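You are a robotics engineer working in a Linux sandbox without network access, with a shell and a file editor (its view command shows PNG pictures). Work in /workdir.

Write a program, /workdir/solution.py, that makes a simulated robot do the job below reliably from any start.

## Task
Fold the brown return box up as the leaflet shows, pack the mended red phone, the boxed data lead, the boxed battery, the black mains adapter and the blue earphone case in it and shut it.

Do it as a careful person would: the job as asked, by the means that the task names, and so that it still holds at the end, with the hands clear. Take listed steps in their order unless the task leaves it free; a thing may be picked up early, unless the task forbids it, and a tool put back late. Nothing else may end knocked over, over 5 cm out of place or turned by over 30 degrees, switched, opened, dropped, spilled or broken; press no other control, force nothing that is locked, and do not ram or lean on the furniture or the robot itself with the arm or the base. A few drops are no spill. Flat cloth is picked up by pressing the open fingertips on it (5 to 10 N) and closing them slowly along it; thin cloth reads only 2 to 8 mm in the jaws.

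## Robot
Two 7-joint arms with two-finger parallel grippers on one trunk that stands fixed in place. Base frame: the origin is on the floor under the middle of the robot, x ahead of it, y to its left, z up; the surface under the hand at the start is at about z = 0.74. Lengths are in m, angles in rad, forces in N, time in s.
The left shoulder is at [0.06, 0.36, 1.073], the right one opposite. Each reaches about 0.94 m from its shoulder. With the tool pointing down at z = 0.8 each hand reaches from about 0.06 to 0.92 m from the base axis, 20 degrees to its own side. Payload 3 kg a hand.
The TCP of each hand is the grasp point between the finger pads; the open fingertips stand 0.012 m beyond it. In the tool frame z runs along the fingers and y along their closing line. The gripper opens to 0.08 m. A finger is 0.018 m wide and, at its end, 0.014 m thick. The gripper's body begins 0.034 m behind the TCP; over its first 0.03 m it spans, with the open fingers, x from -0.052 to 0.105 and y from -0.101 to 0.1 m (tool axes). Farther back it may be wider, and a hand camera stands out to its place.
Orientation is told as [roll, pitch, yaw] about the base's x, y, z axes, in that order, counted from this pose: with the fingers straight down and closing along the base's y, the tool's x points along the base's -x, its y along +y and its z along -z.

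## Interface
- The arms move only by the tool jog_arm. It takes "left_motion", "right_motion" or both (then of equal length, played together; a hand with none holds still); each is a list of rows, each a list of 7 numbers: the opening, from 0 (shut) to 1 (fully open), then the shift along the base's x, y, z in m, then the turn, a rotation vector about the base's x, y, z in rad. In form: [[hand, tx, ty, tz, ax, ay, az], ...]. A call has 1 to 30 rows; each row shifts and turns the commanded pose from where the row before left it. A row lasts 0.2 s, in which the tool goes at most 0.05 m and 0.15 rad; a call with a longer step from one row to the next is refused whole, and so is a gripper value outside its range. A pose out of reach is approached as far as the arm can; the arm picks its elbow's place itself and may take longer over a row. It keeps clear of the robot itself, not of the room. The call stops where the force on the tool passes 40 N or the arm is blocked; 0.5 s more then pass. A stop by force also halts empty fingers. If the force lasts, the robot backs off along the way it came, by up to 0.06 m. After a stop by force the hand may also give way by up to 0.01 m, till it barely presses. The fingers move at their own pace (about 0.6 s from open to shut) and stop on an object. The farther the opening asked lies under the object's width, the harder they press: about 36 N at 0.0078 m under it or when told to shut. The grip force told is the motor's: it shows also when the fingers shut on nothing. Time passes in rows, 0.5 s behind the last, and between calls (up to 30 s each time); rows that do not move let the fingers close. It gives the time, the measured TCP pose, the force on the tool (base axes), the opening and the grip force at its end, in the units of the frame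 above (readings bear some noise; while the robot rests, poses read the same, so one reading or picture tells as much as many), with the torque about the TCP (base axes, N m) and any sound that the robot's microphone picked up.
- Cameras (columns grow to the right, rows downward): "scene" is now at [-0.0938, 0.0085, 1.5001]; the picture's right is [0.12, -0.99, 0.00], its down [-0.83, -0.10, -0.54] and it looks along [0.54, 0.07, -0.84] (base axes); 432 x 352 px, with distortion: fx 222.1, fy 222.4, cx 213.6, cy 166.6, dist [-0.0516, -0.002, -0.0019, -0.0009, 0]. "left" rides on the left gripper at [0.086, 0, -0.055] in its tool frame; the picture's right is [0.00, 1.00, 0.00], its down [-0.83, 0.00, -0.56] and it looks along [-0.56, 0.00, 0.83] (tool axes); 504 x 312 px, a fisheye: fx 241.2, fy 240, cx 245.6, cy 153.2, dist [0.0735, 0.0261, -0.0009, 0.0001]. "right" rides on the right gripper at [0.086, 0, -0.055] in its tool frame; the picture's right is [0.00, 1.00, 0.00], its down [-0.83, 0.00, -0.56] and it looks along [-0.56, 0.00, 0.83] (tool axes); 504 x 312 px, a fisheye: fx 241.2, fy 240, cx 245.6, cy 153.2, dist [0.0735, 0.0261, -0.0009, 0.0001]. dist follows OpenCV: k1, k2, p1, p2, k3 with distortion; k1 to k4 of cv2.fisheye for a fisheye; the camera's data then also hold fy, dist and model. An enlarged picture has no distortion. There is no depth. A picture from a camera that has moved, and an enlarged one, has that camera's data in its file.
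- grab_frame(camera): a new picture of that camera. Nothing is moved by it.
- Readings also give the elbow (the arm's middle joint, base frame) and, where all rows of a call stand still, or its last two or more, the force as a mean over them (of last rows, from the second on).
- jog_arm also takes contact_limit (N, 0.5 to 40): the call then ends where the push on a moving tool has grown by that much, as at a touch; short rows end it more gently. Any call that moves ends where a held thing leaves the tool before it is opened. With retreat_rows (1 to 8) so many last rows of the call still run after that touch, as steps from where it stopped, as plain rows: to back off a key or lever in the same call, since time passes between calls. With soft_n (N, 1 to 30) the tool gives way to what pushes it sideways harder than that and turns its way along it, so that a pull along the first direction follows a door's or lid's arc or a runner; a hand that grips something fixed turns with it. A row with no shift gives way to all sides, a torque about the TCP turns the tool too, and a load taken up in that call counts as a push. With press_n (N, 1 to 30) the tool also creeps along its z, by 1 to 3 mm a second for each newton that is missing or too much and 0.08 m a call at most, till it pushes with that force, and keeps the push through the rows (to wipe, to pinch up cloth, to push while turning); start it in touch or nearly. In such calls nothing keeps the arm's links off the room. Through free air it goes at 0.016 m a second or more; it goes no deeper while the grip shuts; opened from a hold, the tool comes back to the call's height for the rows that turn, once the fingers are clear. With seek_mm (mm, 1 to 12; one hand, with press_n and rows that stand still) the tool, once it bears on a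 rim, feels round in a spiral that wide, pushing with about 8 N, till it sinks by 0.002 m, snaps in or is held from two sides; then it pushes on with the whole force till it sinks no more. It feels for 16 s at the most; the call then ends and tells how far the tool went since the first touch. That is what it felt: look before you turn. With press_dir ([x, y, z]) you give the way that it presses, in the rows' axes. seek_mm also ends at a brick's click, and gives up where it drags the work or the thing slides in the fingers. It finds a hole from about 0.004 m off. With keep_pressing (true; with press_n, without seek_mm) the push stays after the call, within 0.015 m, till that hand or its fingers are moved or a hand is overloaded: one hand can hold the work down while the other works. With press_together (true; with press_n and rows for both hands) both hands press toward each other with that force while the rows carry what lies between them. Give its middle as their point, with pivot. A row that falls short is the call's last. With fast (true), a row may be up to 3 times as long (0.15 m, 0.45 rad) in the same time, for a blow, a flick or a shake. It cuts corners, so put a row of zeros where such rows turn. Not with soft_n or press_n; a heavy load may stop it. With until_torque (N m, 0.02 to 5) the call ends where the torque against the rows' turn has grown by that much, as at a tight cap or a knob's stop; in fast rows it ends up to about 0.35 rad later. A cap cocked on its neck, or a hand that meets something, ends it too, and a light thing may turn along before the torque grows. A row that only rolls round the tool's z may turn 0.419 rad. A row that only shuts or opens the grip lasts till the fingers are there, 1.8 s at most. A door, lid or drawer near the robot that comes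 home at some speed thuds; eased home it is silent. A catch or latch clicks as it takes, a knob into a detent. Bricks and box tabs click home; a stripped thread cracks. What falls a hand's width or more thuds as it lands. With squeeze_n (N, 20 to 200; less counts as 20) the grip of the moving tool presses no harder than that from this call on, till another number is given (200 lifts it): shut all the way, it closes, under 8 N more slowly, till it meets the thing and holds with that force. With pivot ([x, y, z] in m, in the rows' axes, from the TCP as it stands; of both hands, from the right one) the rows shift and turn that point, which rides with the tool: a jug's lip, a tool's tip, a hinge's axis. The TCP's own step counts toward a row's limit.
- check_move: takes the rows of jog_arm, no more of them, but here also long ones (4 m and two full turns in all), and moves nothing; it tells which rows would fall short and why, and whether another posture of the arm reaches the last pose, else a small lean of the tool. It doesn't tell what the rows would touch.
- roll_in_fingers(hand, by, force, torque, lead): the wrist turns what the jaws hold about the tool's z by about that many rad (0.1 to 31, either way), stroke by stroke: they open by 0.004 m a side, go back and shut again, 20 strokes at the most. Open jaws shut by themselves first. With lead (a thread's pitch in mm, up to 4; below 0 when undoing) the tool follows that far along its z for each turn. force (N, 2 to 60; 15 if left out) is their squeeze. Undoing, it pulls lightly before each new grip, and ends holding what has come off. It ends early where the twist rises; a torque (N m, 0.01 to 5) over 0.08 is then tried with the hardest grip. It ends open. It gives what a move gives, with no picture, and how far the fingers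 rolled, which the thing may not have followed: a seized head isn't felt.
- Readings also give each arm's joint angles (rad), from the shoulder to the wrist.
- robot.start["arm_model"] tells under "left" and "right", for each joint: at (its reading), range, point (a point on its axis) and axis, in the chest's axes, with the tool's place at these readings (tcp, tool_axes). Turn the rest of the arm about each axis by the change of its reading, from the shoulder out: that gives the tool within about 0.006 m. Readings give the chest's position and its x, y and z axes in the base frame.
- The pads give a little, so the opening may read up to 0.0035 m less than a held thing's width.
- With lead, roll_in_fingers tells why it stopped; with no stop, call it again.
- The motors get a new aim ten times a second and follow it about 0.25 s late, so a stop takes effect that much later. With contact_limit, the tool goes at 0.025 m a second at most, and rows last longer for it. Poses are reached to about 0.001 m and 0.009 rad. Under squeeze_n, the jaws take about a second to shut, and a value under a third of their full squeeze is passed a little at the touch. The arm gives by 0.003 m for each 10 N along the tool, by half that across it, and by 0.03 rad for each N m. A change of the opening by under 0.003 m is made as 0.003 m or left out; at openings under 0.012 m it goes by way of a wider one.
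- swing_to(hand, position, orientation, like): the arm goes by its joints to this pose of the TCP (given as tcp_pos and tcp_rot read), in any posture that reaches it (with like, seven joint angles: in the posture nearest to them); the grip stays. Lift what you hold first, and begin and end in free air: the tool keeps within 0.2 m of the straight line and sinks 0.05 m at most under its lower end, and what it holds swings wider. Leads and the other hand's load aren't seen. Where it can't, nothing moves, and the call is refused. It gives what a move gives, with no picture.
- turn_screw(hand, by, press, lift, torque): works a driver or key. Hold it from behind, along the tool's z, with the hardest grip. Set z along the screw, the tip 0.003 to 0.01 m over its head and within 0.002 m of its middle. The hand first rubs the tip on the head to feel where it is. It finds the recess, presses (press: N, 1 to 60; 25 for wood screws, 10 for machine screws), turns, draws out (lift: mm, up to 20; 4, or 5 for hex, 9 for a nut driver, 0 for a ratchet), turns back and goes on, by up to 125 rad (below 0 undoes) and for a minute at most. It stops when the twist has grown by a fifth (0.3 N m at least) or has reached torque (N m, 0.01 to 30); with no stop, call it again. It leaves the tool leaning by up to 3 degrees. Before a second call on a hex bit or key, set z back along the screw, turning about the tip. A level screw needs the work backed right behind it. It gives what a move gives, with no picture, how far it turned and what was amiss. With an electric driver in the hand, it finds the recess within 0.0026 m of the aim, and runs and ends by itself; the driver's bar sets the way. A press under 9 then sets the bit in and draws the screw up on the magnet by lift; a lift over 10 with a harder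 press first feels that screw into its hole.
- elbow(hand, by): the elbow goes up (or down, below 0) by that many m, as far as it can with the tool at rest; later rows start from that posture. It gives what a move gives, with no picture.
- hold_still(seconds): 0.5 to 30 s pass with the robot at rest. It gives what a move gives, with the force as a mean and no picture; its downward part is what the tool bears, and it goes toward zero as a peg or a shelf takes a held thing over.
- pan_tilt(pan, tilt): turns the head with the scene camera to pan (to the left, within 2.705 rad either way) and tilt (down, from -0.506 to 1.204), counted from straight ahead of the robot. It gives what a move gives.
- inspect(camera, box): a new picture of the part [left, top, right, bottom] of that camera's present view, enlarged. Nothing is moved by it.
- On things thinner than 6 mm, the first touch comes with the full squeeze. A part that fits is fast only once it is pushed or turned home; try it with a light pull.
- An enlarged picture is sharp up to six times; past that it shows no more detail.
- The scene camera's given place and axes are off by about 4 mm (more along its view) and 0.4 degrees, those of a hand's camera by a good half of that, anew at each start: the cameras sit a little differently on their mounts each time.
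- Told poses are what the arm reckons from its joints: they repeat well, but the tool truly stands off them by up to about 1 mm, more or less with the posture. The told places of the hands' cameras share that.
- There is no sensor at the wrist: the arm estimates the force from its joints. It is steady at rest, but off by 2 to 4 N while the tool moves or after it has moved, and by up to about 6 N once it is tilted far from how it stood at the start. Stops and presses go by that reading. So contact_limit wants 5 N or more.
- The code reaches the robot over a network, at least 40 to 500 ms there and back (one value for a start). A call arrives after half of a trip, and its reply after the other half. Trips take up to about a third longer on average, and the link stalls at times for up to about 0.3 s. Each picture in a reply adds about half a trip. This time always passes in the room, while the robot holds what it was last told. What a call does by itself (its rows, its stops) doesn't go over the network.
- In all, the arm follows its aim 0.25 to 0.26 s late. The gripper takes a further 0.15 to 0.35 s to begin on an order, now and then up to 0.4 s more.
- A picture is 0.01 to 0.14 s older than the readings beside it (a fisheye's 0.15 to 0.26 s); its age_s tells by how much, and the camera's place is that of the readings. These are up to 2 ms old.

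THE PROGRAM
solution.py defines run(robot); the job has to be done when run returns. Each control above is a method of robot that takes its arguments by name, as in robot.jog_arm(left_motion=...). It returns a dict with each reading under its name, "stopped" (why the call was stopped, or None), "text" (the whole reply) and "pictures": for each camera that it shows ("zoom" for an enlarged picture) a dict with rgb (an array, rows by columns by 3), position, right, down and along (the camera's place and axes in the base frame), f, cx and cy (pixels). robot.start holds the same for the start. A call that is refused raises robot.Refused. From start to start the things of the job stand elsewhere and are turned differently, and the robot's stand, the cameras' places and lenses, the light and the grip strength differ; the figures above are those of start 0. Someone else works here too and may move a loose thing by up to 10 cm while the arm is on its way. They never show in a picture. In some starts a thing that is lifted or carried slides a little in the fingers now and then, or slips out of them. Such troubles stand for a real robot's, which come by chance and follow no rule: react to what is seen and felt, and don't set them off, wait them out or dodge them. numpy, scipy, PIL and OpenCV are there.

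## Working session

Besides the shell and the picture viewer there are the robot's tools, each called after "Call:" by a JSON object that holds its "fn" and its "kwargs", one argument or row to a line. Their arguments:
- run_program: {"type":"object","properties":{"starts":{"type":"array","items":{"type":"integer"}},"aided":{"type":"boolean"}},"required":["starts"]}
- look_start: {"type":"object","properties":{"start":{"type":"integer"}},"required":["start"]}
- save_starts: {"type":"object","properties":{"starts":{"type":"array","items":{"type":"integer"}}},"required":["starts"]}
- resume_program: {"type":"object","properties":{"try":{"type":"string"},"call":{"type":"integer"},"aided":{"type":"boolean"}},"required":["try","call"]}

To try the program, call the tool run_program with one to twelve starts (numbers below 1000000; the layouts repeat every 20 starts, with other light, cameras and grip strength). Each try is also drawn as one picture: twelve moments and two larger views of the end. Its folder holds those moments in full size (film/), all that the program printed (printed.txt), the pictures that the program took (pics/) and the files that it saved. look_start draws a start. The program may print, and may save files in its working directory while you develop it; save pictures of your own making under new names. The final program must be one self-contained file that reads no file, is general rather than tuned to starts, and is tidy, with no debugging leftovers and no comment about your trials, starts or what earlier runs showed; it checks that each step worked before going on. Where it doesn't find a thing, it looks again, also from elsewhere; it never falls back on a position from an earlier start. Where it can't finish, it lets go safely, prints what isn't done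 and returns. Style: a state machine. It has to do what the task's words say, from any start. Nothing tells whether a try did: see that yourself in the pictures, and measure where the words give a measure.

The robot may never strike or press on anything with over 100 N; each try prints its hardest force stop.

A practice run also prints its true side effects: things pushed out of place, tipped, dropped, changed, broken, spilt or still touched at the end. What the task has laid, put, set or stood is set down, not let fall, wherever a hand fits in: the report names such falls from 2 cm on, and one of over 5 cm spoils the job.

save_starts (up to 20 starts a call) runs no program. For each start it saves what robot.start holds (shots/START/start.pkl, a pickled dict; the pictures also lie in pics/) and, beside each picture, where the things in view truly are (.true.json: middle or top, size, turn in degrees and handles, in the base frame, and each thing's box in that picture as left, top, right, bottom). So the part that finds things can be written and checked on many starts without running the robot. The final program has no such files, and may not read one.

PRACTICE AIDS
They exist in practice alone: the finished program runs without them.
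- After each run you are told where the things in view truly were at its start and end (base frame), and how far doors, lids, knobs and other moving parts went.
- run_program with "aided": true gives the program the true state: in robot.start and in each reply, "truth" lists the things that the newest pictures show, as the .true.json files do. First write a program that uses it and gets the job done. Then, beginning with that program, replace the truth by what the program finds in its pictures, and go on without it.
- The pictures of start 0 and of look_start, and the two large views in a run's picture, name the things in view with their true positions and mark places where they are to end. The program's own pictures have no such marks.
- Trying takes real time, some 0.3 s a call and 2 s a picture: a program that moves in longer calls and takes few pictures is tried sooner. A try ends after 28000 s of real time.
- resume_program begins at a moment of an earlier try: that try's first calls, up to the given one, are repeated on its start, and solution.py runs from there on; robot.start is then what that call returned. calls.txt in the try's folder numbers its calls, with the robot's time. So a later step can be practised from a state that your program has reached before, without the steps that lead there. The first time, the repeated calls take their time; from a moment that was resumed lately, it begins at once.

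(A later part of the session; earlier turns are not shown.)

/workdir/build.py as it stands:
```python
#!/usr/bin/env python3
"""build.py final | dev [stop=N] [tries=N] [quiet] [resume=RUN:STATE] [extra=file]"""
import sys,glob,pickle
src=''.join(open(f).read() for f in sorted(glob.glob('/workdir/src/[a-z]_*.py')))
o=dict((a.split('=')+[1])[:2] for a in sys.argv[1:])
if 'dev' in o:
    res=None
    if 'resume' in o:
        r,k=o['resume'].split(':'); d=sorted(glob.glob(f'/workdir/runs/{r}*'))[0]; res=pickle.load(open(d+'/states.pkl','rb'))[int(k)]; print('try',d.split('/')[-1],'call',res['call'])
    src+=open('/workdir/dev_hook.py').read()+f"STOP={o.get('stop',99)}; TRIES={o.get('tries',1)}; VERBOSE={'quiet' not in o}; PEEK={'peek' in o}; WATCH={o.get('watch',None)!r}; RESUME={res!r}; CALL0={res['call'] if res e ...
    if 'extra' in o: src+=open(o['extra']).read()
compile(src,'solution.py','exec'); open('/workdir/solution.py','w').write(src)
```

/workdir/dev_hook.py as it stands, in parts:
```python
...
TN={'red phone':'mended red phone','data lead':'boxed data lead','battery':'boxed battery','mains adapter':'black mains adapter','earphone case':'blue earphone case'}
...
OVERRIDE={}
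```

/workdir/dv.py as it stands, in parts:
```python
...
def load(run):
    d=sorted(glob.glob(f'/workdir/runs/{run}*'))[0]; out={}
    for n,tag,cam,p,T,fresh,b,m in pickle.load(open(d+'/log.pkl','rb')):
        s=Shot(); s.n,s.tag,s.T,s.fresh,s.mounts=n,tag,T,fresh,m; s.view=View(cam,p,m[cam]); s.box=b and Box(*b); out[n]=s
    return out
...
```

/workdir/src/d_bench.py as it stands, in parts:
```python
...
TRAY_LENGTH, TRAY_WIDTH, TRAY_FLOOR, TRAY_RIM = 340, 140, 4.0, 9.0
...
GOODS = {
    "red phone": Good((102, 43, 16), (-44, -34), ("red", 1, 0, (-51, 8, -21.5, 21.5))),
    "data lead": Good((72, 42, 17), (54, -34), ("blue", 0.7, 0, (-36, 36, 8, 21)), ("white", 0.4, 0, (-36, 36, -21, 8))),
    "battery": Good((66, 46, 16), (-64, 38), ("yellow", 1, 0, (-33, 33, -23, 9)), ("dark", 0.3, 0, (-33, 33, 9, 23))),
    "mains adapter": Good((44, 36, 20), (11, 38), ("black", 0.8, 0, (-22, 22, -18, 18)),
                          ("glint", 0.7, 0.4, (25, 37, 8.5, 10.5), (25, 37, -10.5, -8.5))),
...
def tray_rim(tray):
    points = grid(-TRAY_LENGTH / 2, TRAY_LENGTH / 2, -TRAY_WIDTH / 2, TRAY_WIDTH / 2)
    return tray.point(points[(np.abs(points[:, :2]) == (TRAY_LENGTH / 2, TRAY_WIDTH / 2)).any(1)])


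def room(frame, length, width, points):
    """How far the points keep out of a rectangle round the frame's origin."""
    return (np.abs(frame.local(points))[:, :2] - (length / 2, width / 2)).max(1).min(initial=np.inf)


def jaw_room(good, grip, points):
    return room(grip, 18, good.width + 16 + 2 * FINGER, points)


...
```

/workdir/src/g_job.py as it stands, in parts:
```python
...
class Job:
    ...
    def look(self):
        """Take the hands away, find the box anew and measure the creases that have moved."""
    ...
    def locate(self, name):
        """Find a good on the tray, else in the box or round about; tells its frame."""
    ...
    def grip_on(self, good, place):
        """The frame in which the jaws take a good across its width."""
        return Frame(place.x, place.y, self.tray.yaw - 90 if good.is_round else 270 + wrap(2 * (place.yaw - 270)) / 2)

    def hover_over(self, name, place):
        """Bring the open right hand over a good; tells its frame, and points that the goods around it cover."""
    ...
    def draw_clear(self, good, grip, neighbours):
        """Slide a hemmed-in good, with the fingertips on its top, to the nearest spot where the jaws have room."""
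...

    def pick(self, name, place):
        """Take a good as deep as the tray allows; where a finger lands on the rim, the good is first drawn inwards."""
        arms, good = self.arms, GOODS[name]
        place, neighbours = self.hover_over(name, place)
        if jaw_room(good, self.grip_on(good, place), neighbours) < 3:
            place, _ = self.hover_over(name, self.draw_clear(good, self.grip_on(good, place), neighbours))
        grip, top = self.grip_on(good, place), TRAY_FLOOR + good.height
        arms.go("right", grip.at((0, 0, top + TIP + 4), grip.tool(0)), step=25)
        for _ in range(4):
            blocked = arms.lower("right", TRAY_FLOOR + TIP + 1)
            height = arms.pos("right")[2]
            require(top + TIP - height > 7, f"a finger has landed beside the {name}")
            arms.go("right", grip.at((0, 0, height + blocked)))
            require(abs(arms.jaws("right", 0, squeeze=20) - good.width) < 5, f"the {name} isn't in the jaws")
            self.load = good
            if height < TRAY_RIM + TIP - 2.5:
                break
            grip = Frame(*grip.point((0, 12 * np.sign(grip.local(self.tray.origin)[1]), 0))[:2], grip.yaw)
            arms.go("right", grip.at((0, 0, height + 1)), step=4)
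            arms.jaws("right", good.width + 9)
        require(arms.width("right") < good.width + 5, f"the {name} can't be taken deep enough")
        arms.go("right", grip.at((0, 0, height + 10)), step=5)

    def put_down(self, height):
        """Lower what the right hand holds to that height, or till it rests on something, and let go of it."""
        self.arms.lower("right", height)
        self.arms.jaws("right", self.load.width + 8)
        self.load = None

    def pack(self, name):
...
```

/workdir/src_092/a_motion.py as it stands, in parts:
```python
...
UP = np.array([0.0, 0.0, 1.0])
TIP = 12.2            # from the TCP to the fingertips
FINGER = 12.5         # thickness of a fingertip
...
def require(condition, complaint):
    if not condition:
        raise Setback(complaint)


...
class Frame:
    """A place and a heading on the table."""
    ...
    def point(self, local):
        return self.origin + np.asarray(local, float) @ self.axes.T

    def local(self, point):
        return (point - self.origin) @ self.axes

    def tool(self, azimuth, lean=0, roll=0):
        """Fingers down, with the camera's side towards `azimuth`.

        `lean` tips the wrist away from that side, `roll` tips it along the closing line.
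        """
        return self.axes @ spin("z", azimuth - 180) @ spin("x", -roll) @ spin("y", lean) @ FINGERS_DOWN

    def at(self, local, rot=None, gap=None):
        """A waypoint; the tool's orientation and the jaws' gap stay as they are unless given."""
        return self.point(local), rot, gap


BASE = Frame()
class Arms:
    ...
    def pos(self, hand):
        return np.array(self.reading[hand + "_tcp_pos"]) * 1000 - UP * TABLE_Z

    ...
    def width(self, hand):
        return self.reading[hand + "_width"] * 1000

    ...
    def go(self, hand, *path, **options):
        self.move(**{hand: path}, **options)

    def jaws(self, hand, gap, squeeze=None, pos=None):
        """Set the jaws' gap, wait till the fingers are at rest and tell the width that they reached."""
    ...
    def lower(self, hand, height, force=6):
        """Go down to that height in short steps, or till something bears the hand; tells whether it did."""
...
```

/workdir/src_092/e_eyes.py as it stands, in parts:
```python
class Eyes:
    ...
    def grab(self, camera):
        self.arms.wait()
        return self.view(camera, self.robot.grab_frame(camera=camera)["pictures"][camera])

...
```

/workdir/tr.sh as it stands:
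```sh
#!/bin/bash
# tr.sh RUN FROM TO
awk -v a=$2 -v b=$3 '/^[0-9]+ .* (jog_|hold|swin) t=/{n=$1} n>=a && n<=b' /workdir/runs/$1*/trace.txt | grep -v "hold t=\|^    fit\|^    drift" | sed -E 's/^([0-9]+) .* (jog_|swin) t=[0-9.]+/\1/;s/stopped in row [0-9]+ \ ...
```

Call:
{"fn": "resume_program", "kwargs": {
  "try": "095_start0",
  "call": 556,
  "aided": true
}}

```text
start 0: the program crashed; ended at 964 s after 1 calls; force stops 0; side effects: mended red phone was let fall 2 cm into its place; picture: runs/096_start0/film.png
truly, at the start (base frame, m): brown return box middle [0.434, 0.16, 0.741], turned 3.0 degrees; mended red phone middle [0.329, -0.192, 0.752], turned -90.0 degrees; brown return box inside top [0.434, 0.162, 0.743], turned 3.0 degrees; boxed data lead middle [0.404, -0.174, 0.752], turned -90.0 degrees; boxed battery middle [0.478, -0.212, 0.752], turned -90.0 degrees; black mains adapter middle [0.549, -0.168, 0.754], turned -90.0 degrees; blue earphone case middle [0.599, -0.23, 0.753], turned -90.0 degrees; box leaflet middle [0.789, 0.08, 0.873], turned -89.0 degrees; grey goods tray middle [0.461, -0.192, 0.744], turned -90.0 degrees; white charging lead middle [0.567, -0.31, 0.742]; brown return box right side middle [0.576, 0.167, 0.741], turned to 0.0 degrees (shut 90.0, open 0.0); black charging lead middle [0.567, -0.434, 0.742]; brown return box right front ear middle [0.581, 0.049, 0.741], turned to -0.0 degrees (shut 90.0, open 0.0); small flat plug middle [0.666, -0.284, 0.744], turned -90.0 degrees; wide plug middle [0.667, -0.336, 0.744], turned -90.0 degrees; brown return box right back ear middle [0.57, 0.284, 0.741], turned to 0.0 degrees (shut 90.0, open 0.0)
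truly, at the end (base frame, m): brown return box middle [0.518, -0.01, 0.741], turned 0.0 degrees; mended red phone middle [0.345, -0.184, 0.752], turned -90.0 degrees; brown return box inside top [0.518, -0.008, 0.743], turned 0.0 degrees; boxed data lead middle [0.406, -0.174, 0.752], turned -90.0 degrees; boxed battery middle [0.479, -0.212, 0.752], turned -90.0 degrees; black mains adapter middle [0.55, -0.168, 0.754], turned -90.0 degrees; blue earphone case middle [0.6, -0.23, 0.753], turned -90.0 degrees; brown return box lid flap middle [0.515, 0.296, 0.86], turned to 65.9 degrees (shut 90.0, open 0.0); brown return box left lid wing middle [0.41, 0.21, 0.822], turned to 91.3 degrees (shut 90.0, open 0.0); brown return box lid middle [0.516, 0.218, 0.798], turned to 4.6 degrees (shut 90.0, open 0.0); brown return box right lid wing middle [0.623, 0.212, 0.822], turned to 89.5 degrees (shut 90.0, open 0.0)
truly, parts that move: brown return box right side turns from 90 (shut) to 0 (open) degrees: 0 at the start, 0 to 88.9 on the way, 88.9 at the end; brown return box right front ear turns from 90 (shut) to 0 (open) degrees: -0 at the start, -0 to -0 on the way, -0 at the end; brown return box right back ear turns from 90 (shut) to 0 (open) degrees: 0 at the start, 0 to 0 on the way, 0 at the end; brown return box lid flap turns from 90 (shut) to 0 (open) degrees: 65.9 at the start, 65.9 to 65.9 on the way, 65.9 at the end; brown return box left side turns from 90 (shut) to 0 (open) degrees: 91.2 at the start, 91.2 to 91.2 on the way, 91.2 at the end; brown return box wall top turns from 90 (shut) to 0 (open) degrees: 82 at the start, 82 to 82 on the way, 82 at the end; brown return box front wall turns from 90 (shut) to 0 (open) degrees: 89.6 at the start, 89.6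 to 89.6 on the way, 89.6 at the end; brown return box inner wall turns from 90 (shut) to 0 (open) degrees: 97.3 at the start, 97.3 to 97.3 on the way, 97.3 at the end
Traceback (most recent call last):
  File "solution.py", line 1537, in run
    if job.box and state not in OVERRIDE: job.look()
                                          ~~~~~~~~^^
  File "solution.py", line 1483, in look
    creases=job.creases if len(job.shapes)<4 else tuple(UNLATCHED[0]); _look(job); t=SPY.box(); b=job.box
                                                                       ~~~~~^^^^^
  File "solution.py", line 1065, in look
    self.arms.park(height=self.headroom())
    ~~~~~~~~~~~~~~^^^^^^^^^^^^^^^^^^^^^^^^
  File "solution.py", line 226, in park
    self.travel(height, **goals)
    ~~~~~~~~~~~^^^^^^^^^^^^^^^^^
  File "solution.py", line 1502, in travel
    _travel(arms,*a,**goals)
    ~~~~~~~^^^^^^^^^^^^^^^^^
  File "solution.py", line 206, in travel
    self.move(step=45, **{hand: self._route(hand, goal, height) for hand, goal in goals.items()})
    ~~~~~~~~~^^^^^^^^^^^^^^^^^^^^^^^^^^^^^^^^^^^^^^^^^^^^^^^^^^^^^^^^^^^^^^^^^^^^^^^^^^^^^^^^^^^^
  File "solution.py", line 170, in move
    raise Slip(why) if "held thing" in why else Setback(why)
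<run_path>.Setback: a hand fell short of its aim
```

```bash
cd /workdir && ./build.py dev tries=4 resume=094_start0:12
```

```text
try 094_start0 call 452
```

Call:
{"fn": "resume_program", "kwargs": {
  "try": "094_start0",
  "call": 452,
  "aided": true
}}

```text
start 0: the program ran to its end; ended at 1120 s after 201 calls; force stops 0; side effects: none; picture: runs/097_start0/film.png
truly, at the start (base frame, m): brown return box middle [0.434, 0.16, 0.741], turned 3.0 degrees; mended red phone middle [0.329, -0.192, 0.752], turned -90.0 degrees; brown return box inside top [0.434, 0.162, 0.743], turned 3.0 degrees; boxed data lead middle [0.404, -0.174, 0.752], turned -90.0 degrees; boxed battery middle [0.478, -0.212, 0.752], turned -90.0 degrees; black mains adapter middle [0.549, -0.168, 0.754], turned -90.0 degrees; blue earphone case middle [0.599, -0.23, 0.753], turned -90.0 degrees; box leaflet middle [0.789, 0.08, 0.873], turned -89.0 degrees; grey goods tray middle [0.461, -0.192, 0.744], turned -90.0 degrees; white charging lead middle [0.567, -0.31, 0.742]; brown return box right side middle [0.576, 0.167, 0.741], turned to 0.0 degrees (shut 90.0, open 0.0); black charging lead middle [0.567, -0.434, 0.742]; brown return box right front ear middle [0.581, 0.049, 0.741], turned to -0.0 degrees (shut 90.0, open 0.0); small flat plug middle [0.666, -0.284, 0.744], turned -90.0 degrees; wide plug middle [0.667, -0.336, 0.744], turned -90.0 degrees; brown return box right back ear middle [0.57, 0.284, 0.741], turned to 0.0 degrees (shut 90.0, open 0.0)
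truly, at the end (base frame, m): brown return box middle [0.518, -0.013, 0.741], turned 1.0 degrees; mended red phone middle [0.475, -0.051, 0.751], turned 1.0 degrees; brown return box inside top [0.518, -0.011, 0.743], turned 1.0 degrees; boxed data lead middle [0.574, -0.05, 0.751], turned -179.0 degrees; boxed battery middle [0.454, 0.024, 0.751], turned 1.0 degrees; blue earphone case middle [0.594, 0.03, 0.752], turned 179.0 degrees; black charging lead middle [0.567, -0.434, 0.742]; white charging lead middle [0.568, -0.558, 0.742]; white charging lead middle [0.567, -0.31, 0.742]; wide plug middle [0.667, -0.46, 0.744], turned -90.0 degrees; round pin plug middle [0.67, -0.408, 0.744], turned -90.0 degrees; small flat plug middle [0.666, -0.532, 0.744], turned -90.0 degrees; wide plug middle [0.667, -0.336, 0.744], turned -90.0 degrees; grey goods tray middle [0.465, -0.189, 0.744], turned -90.0 degrees; wide plug middle [0.667, -0.584, 0.744], turned -90.0 degrees; small flat plug middle [0.666, -0.284, 0.744], turned -90.0 degrees
truly, parts that move: brown return box right side turns from 90 (shut) to 0 (open) degrees: 0 at the start, 0 to 89.2 on the way, 89.2 at the end; brown return box right front ear turns from 90 (shut) to 0 (open) degrees: -0 at the start, -0 to 89.6 on the way, 89.6 at the end; brown return box right back ear turns from 90 (shut) to 0 (open) degrees: 0 at the start, 0 to 93.7 on the way, 89.8 at the end; brown return box lid flap turns from 90 (shut) to 0 (open) degrees: 65.9 at the start, 65.9 to 106.8 on the way, 88 at the end; brown return box left side turns from 90 (shut) to 0 (open) degrees: 91.2 at the start, 91.2 to 91.2 on the way, 91.2 at the end; brown return box wall top turns from 90 (shut) to 0 (open) degrees: 82 at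 the start, 82 to 82.1 on the way, 82.1 at the end; brown return box front wall turns from 90 (shut) to 0 (open) degrees: 89.6 at the start, 89.6 to 89.6 on the way, 89.6 at the end; brown return box inner wall turns from 90 (shut) to 0 (open) degrees: 97.3 at the start, 97.2 to 97.3 on the way, 97.2 at the end
  look@456 (518,-11,0.5) err 0.5 -1.2 0.5 q=0.78
12 pack the red phone @456
13 pack the data lead @494
14 pack the battery @526
15 pack the mains adapter @557
16 pack the earphone case @590
17 check the contents @623
18 shut the lid @626
  look@630 (519,-11,0.6) err 0.5 -1.3 0.6 q=0.75
  look@653 (518,-14,0.6) err 0.4 -1.3 -0.4 q=0.88
end state 19/19 calls 653 clock 1120.0 real 264
```

```bash
cd /workdir && cat > x2.py <<'E'
DONE=[]
def shuttle(job,robot):
    arms=job.arms
    if not DONE:
        job.look(); DONE.append(1)
        for k in range(8):
            for name in ('battery','mains adapter','earphone case','data lead'):
                place=job.locate(name); job.pick(name,place); p=arms.aim['right'][0].copy(); w=arms.width('right')
                arms.go('right',BASE.at((*p[:2],95)),BASE.at((p[0],p[1]+30,95)),BASE.at((*p[:2],95)),step=30)
                job.eyes.grab('right'); t=SPY.fresh.get(TN[name])
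                print(k,name,round(w,1),round(arms.width('right'),1),t and (np.array(t['centre'])*1000-UP*740-arms.pos('right'),t['tilt']))
                arms.go('right',BASE.at(p+10*UP),step=30); job.put_down(19); arms.go('right',BASE.at(p+80*UP),step=30)
    job.pack('red phone')
OVERRIDE[12]=shuttle
E
./build.py dev tries=4 resume=094_start0:12 extra=x2.py
```

```text
try 094_start0 call 452
```

Call:
{"fn": "resume_program", "kwargs": {
  "try": "094_start0",
  "call": 452,
  "aided": true
}}

```text
start 0: the program ran to its end; ended at 1822 s after 788 calls; force stops 0; side effects: none; picture: runs/098_start0/film.png
truly, at the start (base frame, m): brown return box middle [0.434, 0.16, 0.741], turned 3.0 degrees; mended red phone middle [0.329, -0.192, 0.752], turned -90.0 degrees; brown return box inside top [0.434, 0.162, 0.743], turned 3.0 degrees; boxed data lead middle [0.404, -0.174, 0.752], turned -90.0 degrees; boxed battery middle [0.478, -0.212, 0.752], turned -90.0 degrees; black mains adapter middle [0.549, -0.168, 0.754], turned -90.0 degrees; blue earphone case middle [0.599, -0.23, 0.753], turned -90.0 degrees; box leaflet middle [0.789, 0.08, 0.873], turned -89.0 degrees; grey goods tray middle [0.461, -0.192, 0.744], turned -90.0 degrees; white charging lead middle [0.567, -0.31, 0.742]; brown return box right side middle [0.576, 0.167, 0.741], turned to 0.0 degrees (shut 90.0, open 0.0); black charging lead middle [0.567, -0.434, 0.742]; brown return box right front ear middle [0.581, 0.049, 0.741], turned to -0.0 degrees (shut 90.0, open 0.0); small flat plug middle [0.666, -0.284, 0.744], turned -90.0 degrees; wide plug middle [0.667, -0.336, 0.744], turned -90.0 degrees; brown return box right back ear middle [0.57,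 0.284, 0.741], turned to 0.0 degrees (shut 90.0, open 0.0)
truly, at the end (base frame, m): brown return box middle [0.518, -0.015, 0.741], turned 1.0 degrees; mended red phone middle [0.475, -0.053, 0.751], turned 1.0 degrees; brown return box inside top [0.518, -0.013, 0.743], turned 1.0 degrees; boxed data lead middle [0.574, -0.051, 0.751], turned -179.0 degrees; boxed battery middle [0.454, 0.024, 0.751], turned 1.0 degrees; blue earphone case middle [0.595, 0.027, 0.752], turned 176.0 degrees; black charging lead middle [0.567, -0.434, 0.742]; white charging lead middle [0.568, -0.558, 0.742]; white charging lead middle [0.567, -0.31, 0.742]; wide plug middle [0.667, -0.46, 0.744], turned -90.0 degrees; round pin plug middle [0.67, -0.408, 0.744], turned -90.0 degrees; small flat plug middle [0.666, -0.532, 0.744], turned -90.0 degrees; wide plug middle [0.667, -0.336, 0.744], turned -90.0 degrees; grey goods tray middle [0.461, -0.192, 0.744], turned -90.0 degrees; wide plug middle [0.667, -0.584, 0.744], turned -90.0 degrees; small flat plug middle [0.666, -0.284, 0.744], turned -90.0 degrees
truly, parts that move: brown return box right side turns from 90 (shut) to 0 (open) degrees: 0 at the start, 0 to 89.2 on the way, 89.2 at the end; brown return box right front ear turns from 90 (shut) to 0 (open) degrees: -0 at the start, -0 to 89.6 on the way, 89.6 at the end; brown return box right back ear turns from 90 (shut) to 0 (open) degrees: 0 at the start, 0 to 93.7 on the way, 89.7 at the end; brown return box lid flap turns from 90 (shut) to 0 (open) degrees: 65.9 at the start, 65.9 to 108.1 on the way, 88 at the end; brown return box wall top turns from 90 (shut) to 0 (open) degrees: 82 at the start, 82 to 82.2 on the way, 82.2 at the end; brown return box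 front wall turns from 90 (shut) to 0 (open) degrees: 89.6 at the start, 89.6 to 89.6 on the way, 89.6 at the end; brown return box inner wall turns from 90 (shut) to 0 (open) degrees: 97.3 at the start, 97.1 to 97.3 on the way, 97.1 at the end; brown return box left side turns from 90 (shut) to 0 (open) degrees: 91.2 at the start, 91.2 to 91.2 on the way, 91.2 at the end
12 pack the red phone @452
  look@456 (518,-11,0.5) err 0.4 -1.3 0.5 q=0.79
0 battery 45.5 45.5 (array([ 0.5, -1. , -5.6]), 0)
0 mains adapter 36.0 36.0 (array([ -0.2, -10.3,  -2.5]), 0)
0 earphone case 50.5 47.5 (array([ 0. ,  2.2, -9.7]), 10)
0 data lead 40.8 40.8 (array([-0.1, -0.2, -6.3]), 0)
1 battery 45.5 45.5 (array([ 0.5,  0.8, -5.8]), 0)
1 mains adapter 36.0 36.0 (array([-0.2, -9.1, -3.3]), 0)
1 earphone case 47.3 47.3 (array([-0.2,  1.8, -4.1]), 0)
1 data lead 40.8 40.8 (array([ 0.6,  1. , -3.6]), 0)
2 battery 45.5 45.5 (array([ 0.2,  0. , -5.4]), 0)
2 mains adapter 36.0 36.0 (array([ 0. , -9.6, -4. ]), 0)
2 earphone case 47.3 47.3 (array([-0.1, -0.5, -5. ]), 0)
2 data lead 41.0 41.0 (array([ 0.6, -0.3, -5.1]), 0)
3 battery 45.5 45.5 (array([-0.3, -0.2, -4.8]), 0)
3 mains adapter 36.0 36.0 (array([ 0.2, -9.8, -2. ]), 0)
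3 earphone case 47.3 47.3 (array([-0.2,  0.9, -4.4]), 0)
3 data lead 40.8 40.8 (array([ 0.4,  0.5, -4.7]), 0)
!! 12 pack the red phone @1036: stopped in row 5 (right hand): the held thing left the tool; the commanded pose is now the measured one
  look@1040 (518,-11,0.6) err 0.4 -1.4 0.6 q=0.79
13 pack the data lead @1078
14 pack the battery @1112
15 pack the mains adapter @1143
16 pack the earphone case @1176
17 check the contents @1210
18 shut the lid @1213
  look@1215 (519,-12,0.7) err 0.5 -1.1 -0.3 q=0.73
  look@1240 (518,-16,0.9) err 0.2 -1.3 -0.1 q=0.86
end state 19/19 calls 1240 clock 1822.1 real 999
```

```bash
cd /workdir && ./tr.sh 098 1020 1042 170; echo; grep -n "earphone case right" runs/098*/trace.txt | head -5; ./tr.sh 098 528 556 170
```

```text
1020 r[-44.4 -204.7 110.3] F[-3.5 -1.1 -0.5] w61.5
    good@1022 battery right (array([476.4, -211.4]), 271) (array([477., -212.,  752.]), -89.0, 0)
    good@1022 red phone right None (array([329., -192.,  752.]), -90.0, 0)
    good@1022 data lead right (array([401.4, -179.4]), 270) (array([403., -174.,  752.]), -90.0, 0)
    good@1022 mains adapter right (array([543.4, -162.4]), 271) (array([546., -167.,  754.]), -90.0, 0)
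    good@1022 earphone case right (array([572.4, -230.4]), 0) (array([574., -230.,  753.]), -91.0, 0)
1023 r[-43.9 -200.6 36.3] F[-2.3 -0.9 -0.7] w61.5
1024 r[-44.4 -200.7 34.2] F[-2.3 -0.3 -0.3] w61.5
1025 r[-44. -200.6 31.8] F[-2.6 -0.3 0.4] w61.5
1026 r[-44. -200.7 29.2] F[-2.1 -0.6 0.5] w61.5
1027 r[-44.2 -200.6 27.2] F[-2.7 -0.3 -0.2] w61.5
1028 r[-44.3 -200.7 24.3] F[-2.7 1. -0.7] w61.5
1029 r[-44.3 -200.6 22.3] F[-2.2 0.2 -0.4] w61.5
1030 r[-44.3 -200.8 19.8] F[-3. 0.7 -0.8] w61.5
1031 r[-44.4 -200.7 17.5] F[-1.9 -1. -0.6] w61.5
1032 r[-44.4 -200.8 17.6] F[-1.9 -1.1 -0.6] w61.5
1033 r[-44.4 -200.8 17.5] F[-1.6 -1. -0.6] w45.5
1035 r[-44.6 -200.2 27.5] F[-2.1 -0.5 -1.2] w45.5
1036 r[-44.6 -175.4 94.7] F[-2.1 -1.3 -0.4] w25.5 SLIP
!! 12 pack the red phone @1036: SLIP
1037 r[-44.7 -175.6 94.8] F[-2.4 0.4 0.2] w45.5
1038 r[-45. -175.7 164.3] F[-1.9 0. -1.6] w45.5
1039 l[-93.1 572.1 270.1] F[0.6 -1.1 1.] w0.0 r[-72.8 -428.2 270.4] F[-1.7 0.4 0.1] w45.5
  look@1040 (518,-11,0.6) err 0.4 -1.4 0.6 q=0.79
1041 r[-72.4 -427.6 270.4] F[-3. -0.6 -1.2] w45.5
    good@1042 red phone scene (array([328.4, -194.4]), 271) (array([329., -192.,  752.]), -90.0, 0)

16:    good@462 earphone case right (array([ 598.4, -230.4]), 0) (array([ 599., -230.,  753.]), -90.0, 0)
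52:    good@495 earphone case right (array([ 598.4, -230.4]), 0) (array([ 599., -230.,  753.]), -90.0, 0)
86:    good@530 earphone case right (array([ 599.4, -231.4]), 0) (array([ 599., -230.,  753.]), -90.0, 0)
126:    good@563 earphone case right None (array([ 598., -230.,  753.]), -91.0, 0)
163:    good@597 earphone case right (array([ 597.4, -230.4]), 0) (array([ 598., -230.,  753.]), -91.0, 0)
528 r[78.8 -222.4 110.2] F[-3. -0.4 -1.1] w64.0
    good@530 earphone case right (array([599.4, -231.4]), 0) (array([599., -230.,  753.]), -90.0, 0)
    good@530 red phone right None (array([329., -192.,  752.]), -90.0, 0)
    good@530 data lead right None (array([404., -174.,  752.]), -90.0, 0)
    good@530 battery right (array([478.4, -212.4]), 270) (array([479., -212.,  752.]), -90.0, 0)
    good@530 mains adapter right (array([553.4, -180.4]), 0) (array([549., -168.,  754.]), -90.0, 0)
531 r[78.7 -221.5 38.4] F[-1.8 -1.6 -0.5] w64.0
532 r[78.6 -221.6 36.6] F[-1.7 -2.1 -1.] w64.0
533 r[78.7 -221.6 33.5] F[-2. -1.3 -1.6] w64.0
534 r[78.7 -221.4 31.8] F[-2.7 -0.5 -1.8] w64.0
535 r[78.7 -221.4 29.6] F[-2.6 -1.1 -1.8] w64.0
536 r[78.8 -221.4 27.4] F[-2.2 -0.9 -0.4] w64.0
537 r[78.9 -221.5 24.7] F[-2.5 -1. -0.3] w64.0
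538 r[78.8 -221.2 22.8] F[-2.9 -0.6 -0.8] w64.0
539 r[78.9 -222.5 20.2] F[-2.4 0. -0.9] w64.0
540 r[78.7 -221.7 17.6] F[-2.2 -0.8 -0.2] w64.0
541 r[78.8 -221.7 17.9] F[-2.3 -0.8 -0.4] w64.0
542 r[78.7 -222.2 18.2] F[-2.1 -0.7 -0.9] w50.5
544 r[78.1 -222.3 27.5] F[-1.1 -0.2 -3.] w50.5
545 r[78.4 -221.6 95.7] F[-2.4 0. -1.1] w47.5
548 r[78.5 -221.9 39.] F[-2.8 -0.8 -1.3] w47.5
549 r[78.4 -221.6 36.5] F[-2.4 -1.1 -1.3] w47.5
550 r[78.6 -221.8 33.] F[-2.7 -1.2 -1.9] w47.5
551 r[78.7 -221.8 31.2] F[-2.7 -1.2 -1.5] w47.5
552 r[78.5 -221.9 28.9] F[-2.1 0.1 -1.2] w47.5
553 r[78.7 -221.8 26.9] F[-2. -0.6 -1.5] w47.5
554 r[78.8 -221.8 25.5] F[-3.8 -0.7 2.5] w47.5
555 r[78.9 -221.7 25.5] F[-5.3 -0.9 6.8] w47.5
556 r[78.9 -221.8 25.5] F[-2.3 -0.5 -0.2] w55.5
```

```bash
cd /workdir && python3 - <<'E'
p='src/g_job.py'; s=open(p).read()
old=s[s.index('    def pick(self'):s.index('    def put_down')]
new='''    def pick(self, name, place):
        """Take a good as deep as the tray allows; where the rim is in a finger's way, the good is first drawn inwards."""
        arms, good = self.arms, GOODS[name]
        place, neighbours = self.hover_over(name, place)
        if jaw_room(good, self.grip_on(good, place), neighbours) < 3:
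            place, _ = self.hover_over(name, self.draw_clear(good, self.grip_on(good, place), neighbours))
        grip, top, gap = self.grip_on(good, place), TRAY_FLOOR + good.height, good.width + 16
        arms.go("right", grip.at((0, 0, top + TIP + 4), grip.tool(0)), step=25)
        for _ in range(4):
            spans_rim = room(grip, 18, gap + FINGER, tray_rim(self.tray)) < 0
            blocked = arms.lower("right", (TRAY_RIM if spans_rim else TRAY_FLOOR) + TIP + 1)
            height = arms.pos("right")[2]
            require(top + TIP - height > 7, f"a finger has landed beside the {name}")
            arms.go("right", grip.at((0, 0, height + blocked)))
            require(abs(arms.jaws("right", 0, squeeze=20) - good.width) < 5, f"the {name} isn't in the jaws")
            self.load = good
            if height < TRAY_RIM + TIP - 2.5:
                break
            grip = Frame(*grip.point((0, 12 * np.sign(grip.local(self.tray.origin)[1]), 0))[:2], grip.yaw)
            arms.go("right", grip.at((0, 0, height + 1)), step=4)
            gap = arms.jaws("right", good.width + 9)
        require(arms.width("right") < good.width + 5, f"the {name} can't be taken deep enough")
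        arms.go("right", grip.at((0, 0, height + 10)), step=5)

'''
s=s.replace(old,new); open(p,'w').write(s)
E
./py <<'E'
import json
# clearance of each good's jaws from the tray rim over the saved starts
for d in sorted(glob.glob('shots/*'),key=lambda x:int(x.split('/')[-1]))[:20]:
    T={}
    for f in glob.glob(d+'/**/*.true.json',recursive=True):
        j=json.load(open(f)); j=j if isinstance(j,list) else j.get('things',j)
        for t in j: T[t['name']]=t
    t=T.get('grey goods tray')
    if not t: print(d,'no tray'); continue
    tr=Frame(t['centre'][0]*1000,t['centre'][1]*1000,t['yaw']+90)
    print(d.split('/')[-1],*[f"{n[:5]}:{tr.local(np.array(T[TN[n]]['centre'])*1000)[:2].round()}" for n in GOODS if TN[n] in T])
E
```

```text
0 red p:[-132.    0.] data :[-57.  18.] batte:[ 17. -20.] mains:[88. 24.] earph:[138. -38.]
shots/1 no tray
2 red p:[-132.    0.] data :[-57.  18.] batte:[ 17. -20.] mains:[88. 24.] earph:[138. -38.]
3 red p:[-132.    0.] data :[-57.  18.] batte:[ 17. -20.] mains:[88. 23.] earph:[138. -38.]
4 red p:[-132.    0.] data :[-57.  18.] batte:[ 17. -20.] mains:[88. 24.] earph:[138. -38.]
5 red p:[-132.    0.] data :[-57.  18.] batte:[ 17. -20.] mains:[88. 24.] earph:[138. -38.]
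6 red p:[-132.    0.] data :[-57.  18.] batte:[ 17. -20.] mains:[88. 24.] earph:[138. -38.]
shots/7 no tray
8 red p:[-132.    0.] data :[-57.  18.] batte:[ 17. -20.] mains:[88. 24.] earph:[138. -38.]
shots/9 no tray
10 red p:[-132.    0.] data :[-57.  18.] batte:[ 17. -20.] mains:[88. 24.] earph:[138. -38.]
11 red p:[-132.    0.] data :[-57.  18.] batte:[ 17. -20.] mains:[88. 24.] earph:[138. -38.]
12 red p:[-132.    1.] data :[-57.  19.] batte:[ 17. -20.] mains:[88. 24.] earph:[138. -38.]
shots/13 no tray
shots/14 no tray
shots/15 no tray
16 red p:[-132.    0.] data :[-57.  18.] batte:[ 17. -20.] mains:[88. 24.] earph:[138. -38.]
shots/17 no tray
18 red p:[-132.    0.] data :[-57.  18.] batte:[ 17. -20.] mains:[88. 24.] earph:[138. -38.]
19 red p:[-132.    0.] data :[-57.  18.] batte:[ 17. -20.] mains:[88. 24.] earph:[138. -38.]
```

```bash
cd /workdir && rm -rf src_098 && cp -r src src_098 && ./build.py dev tries=4 quiet
```

```text
(no output)
```

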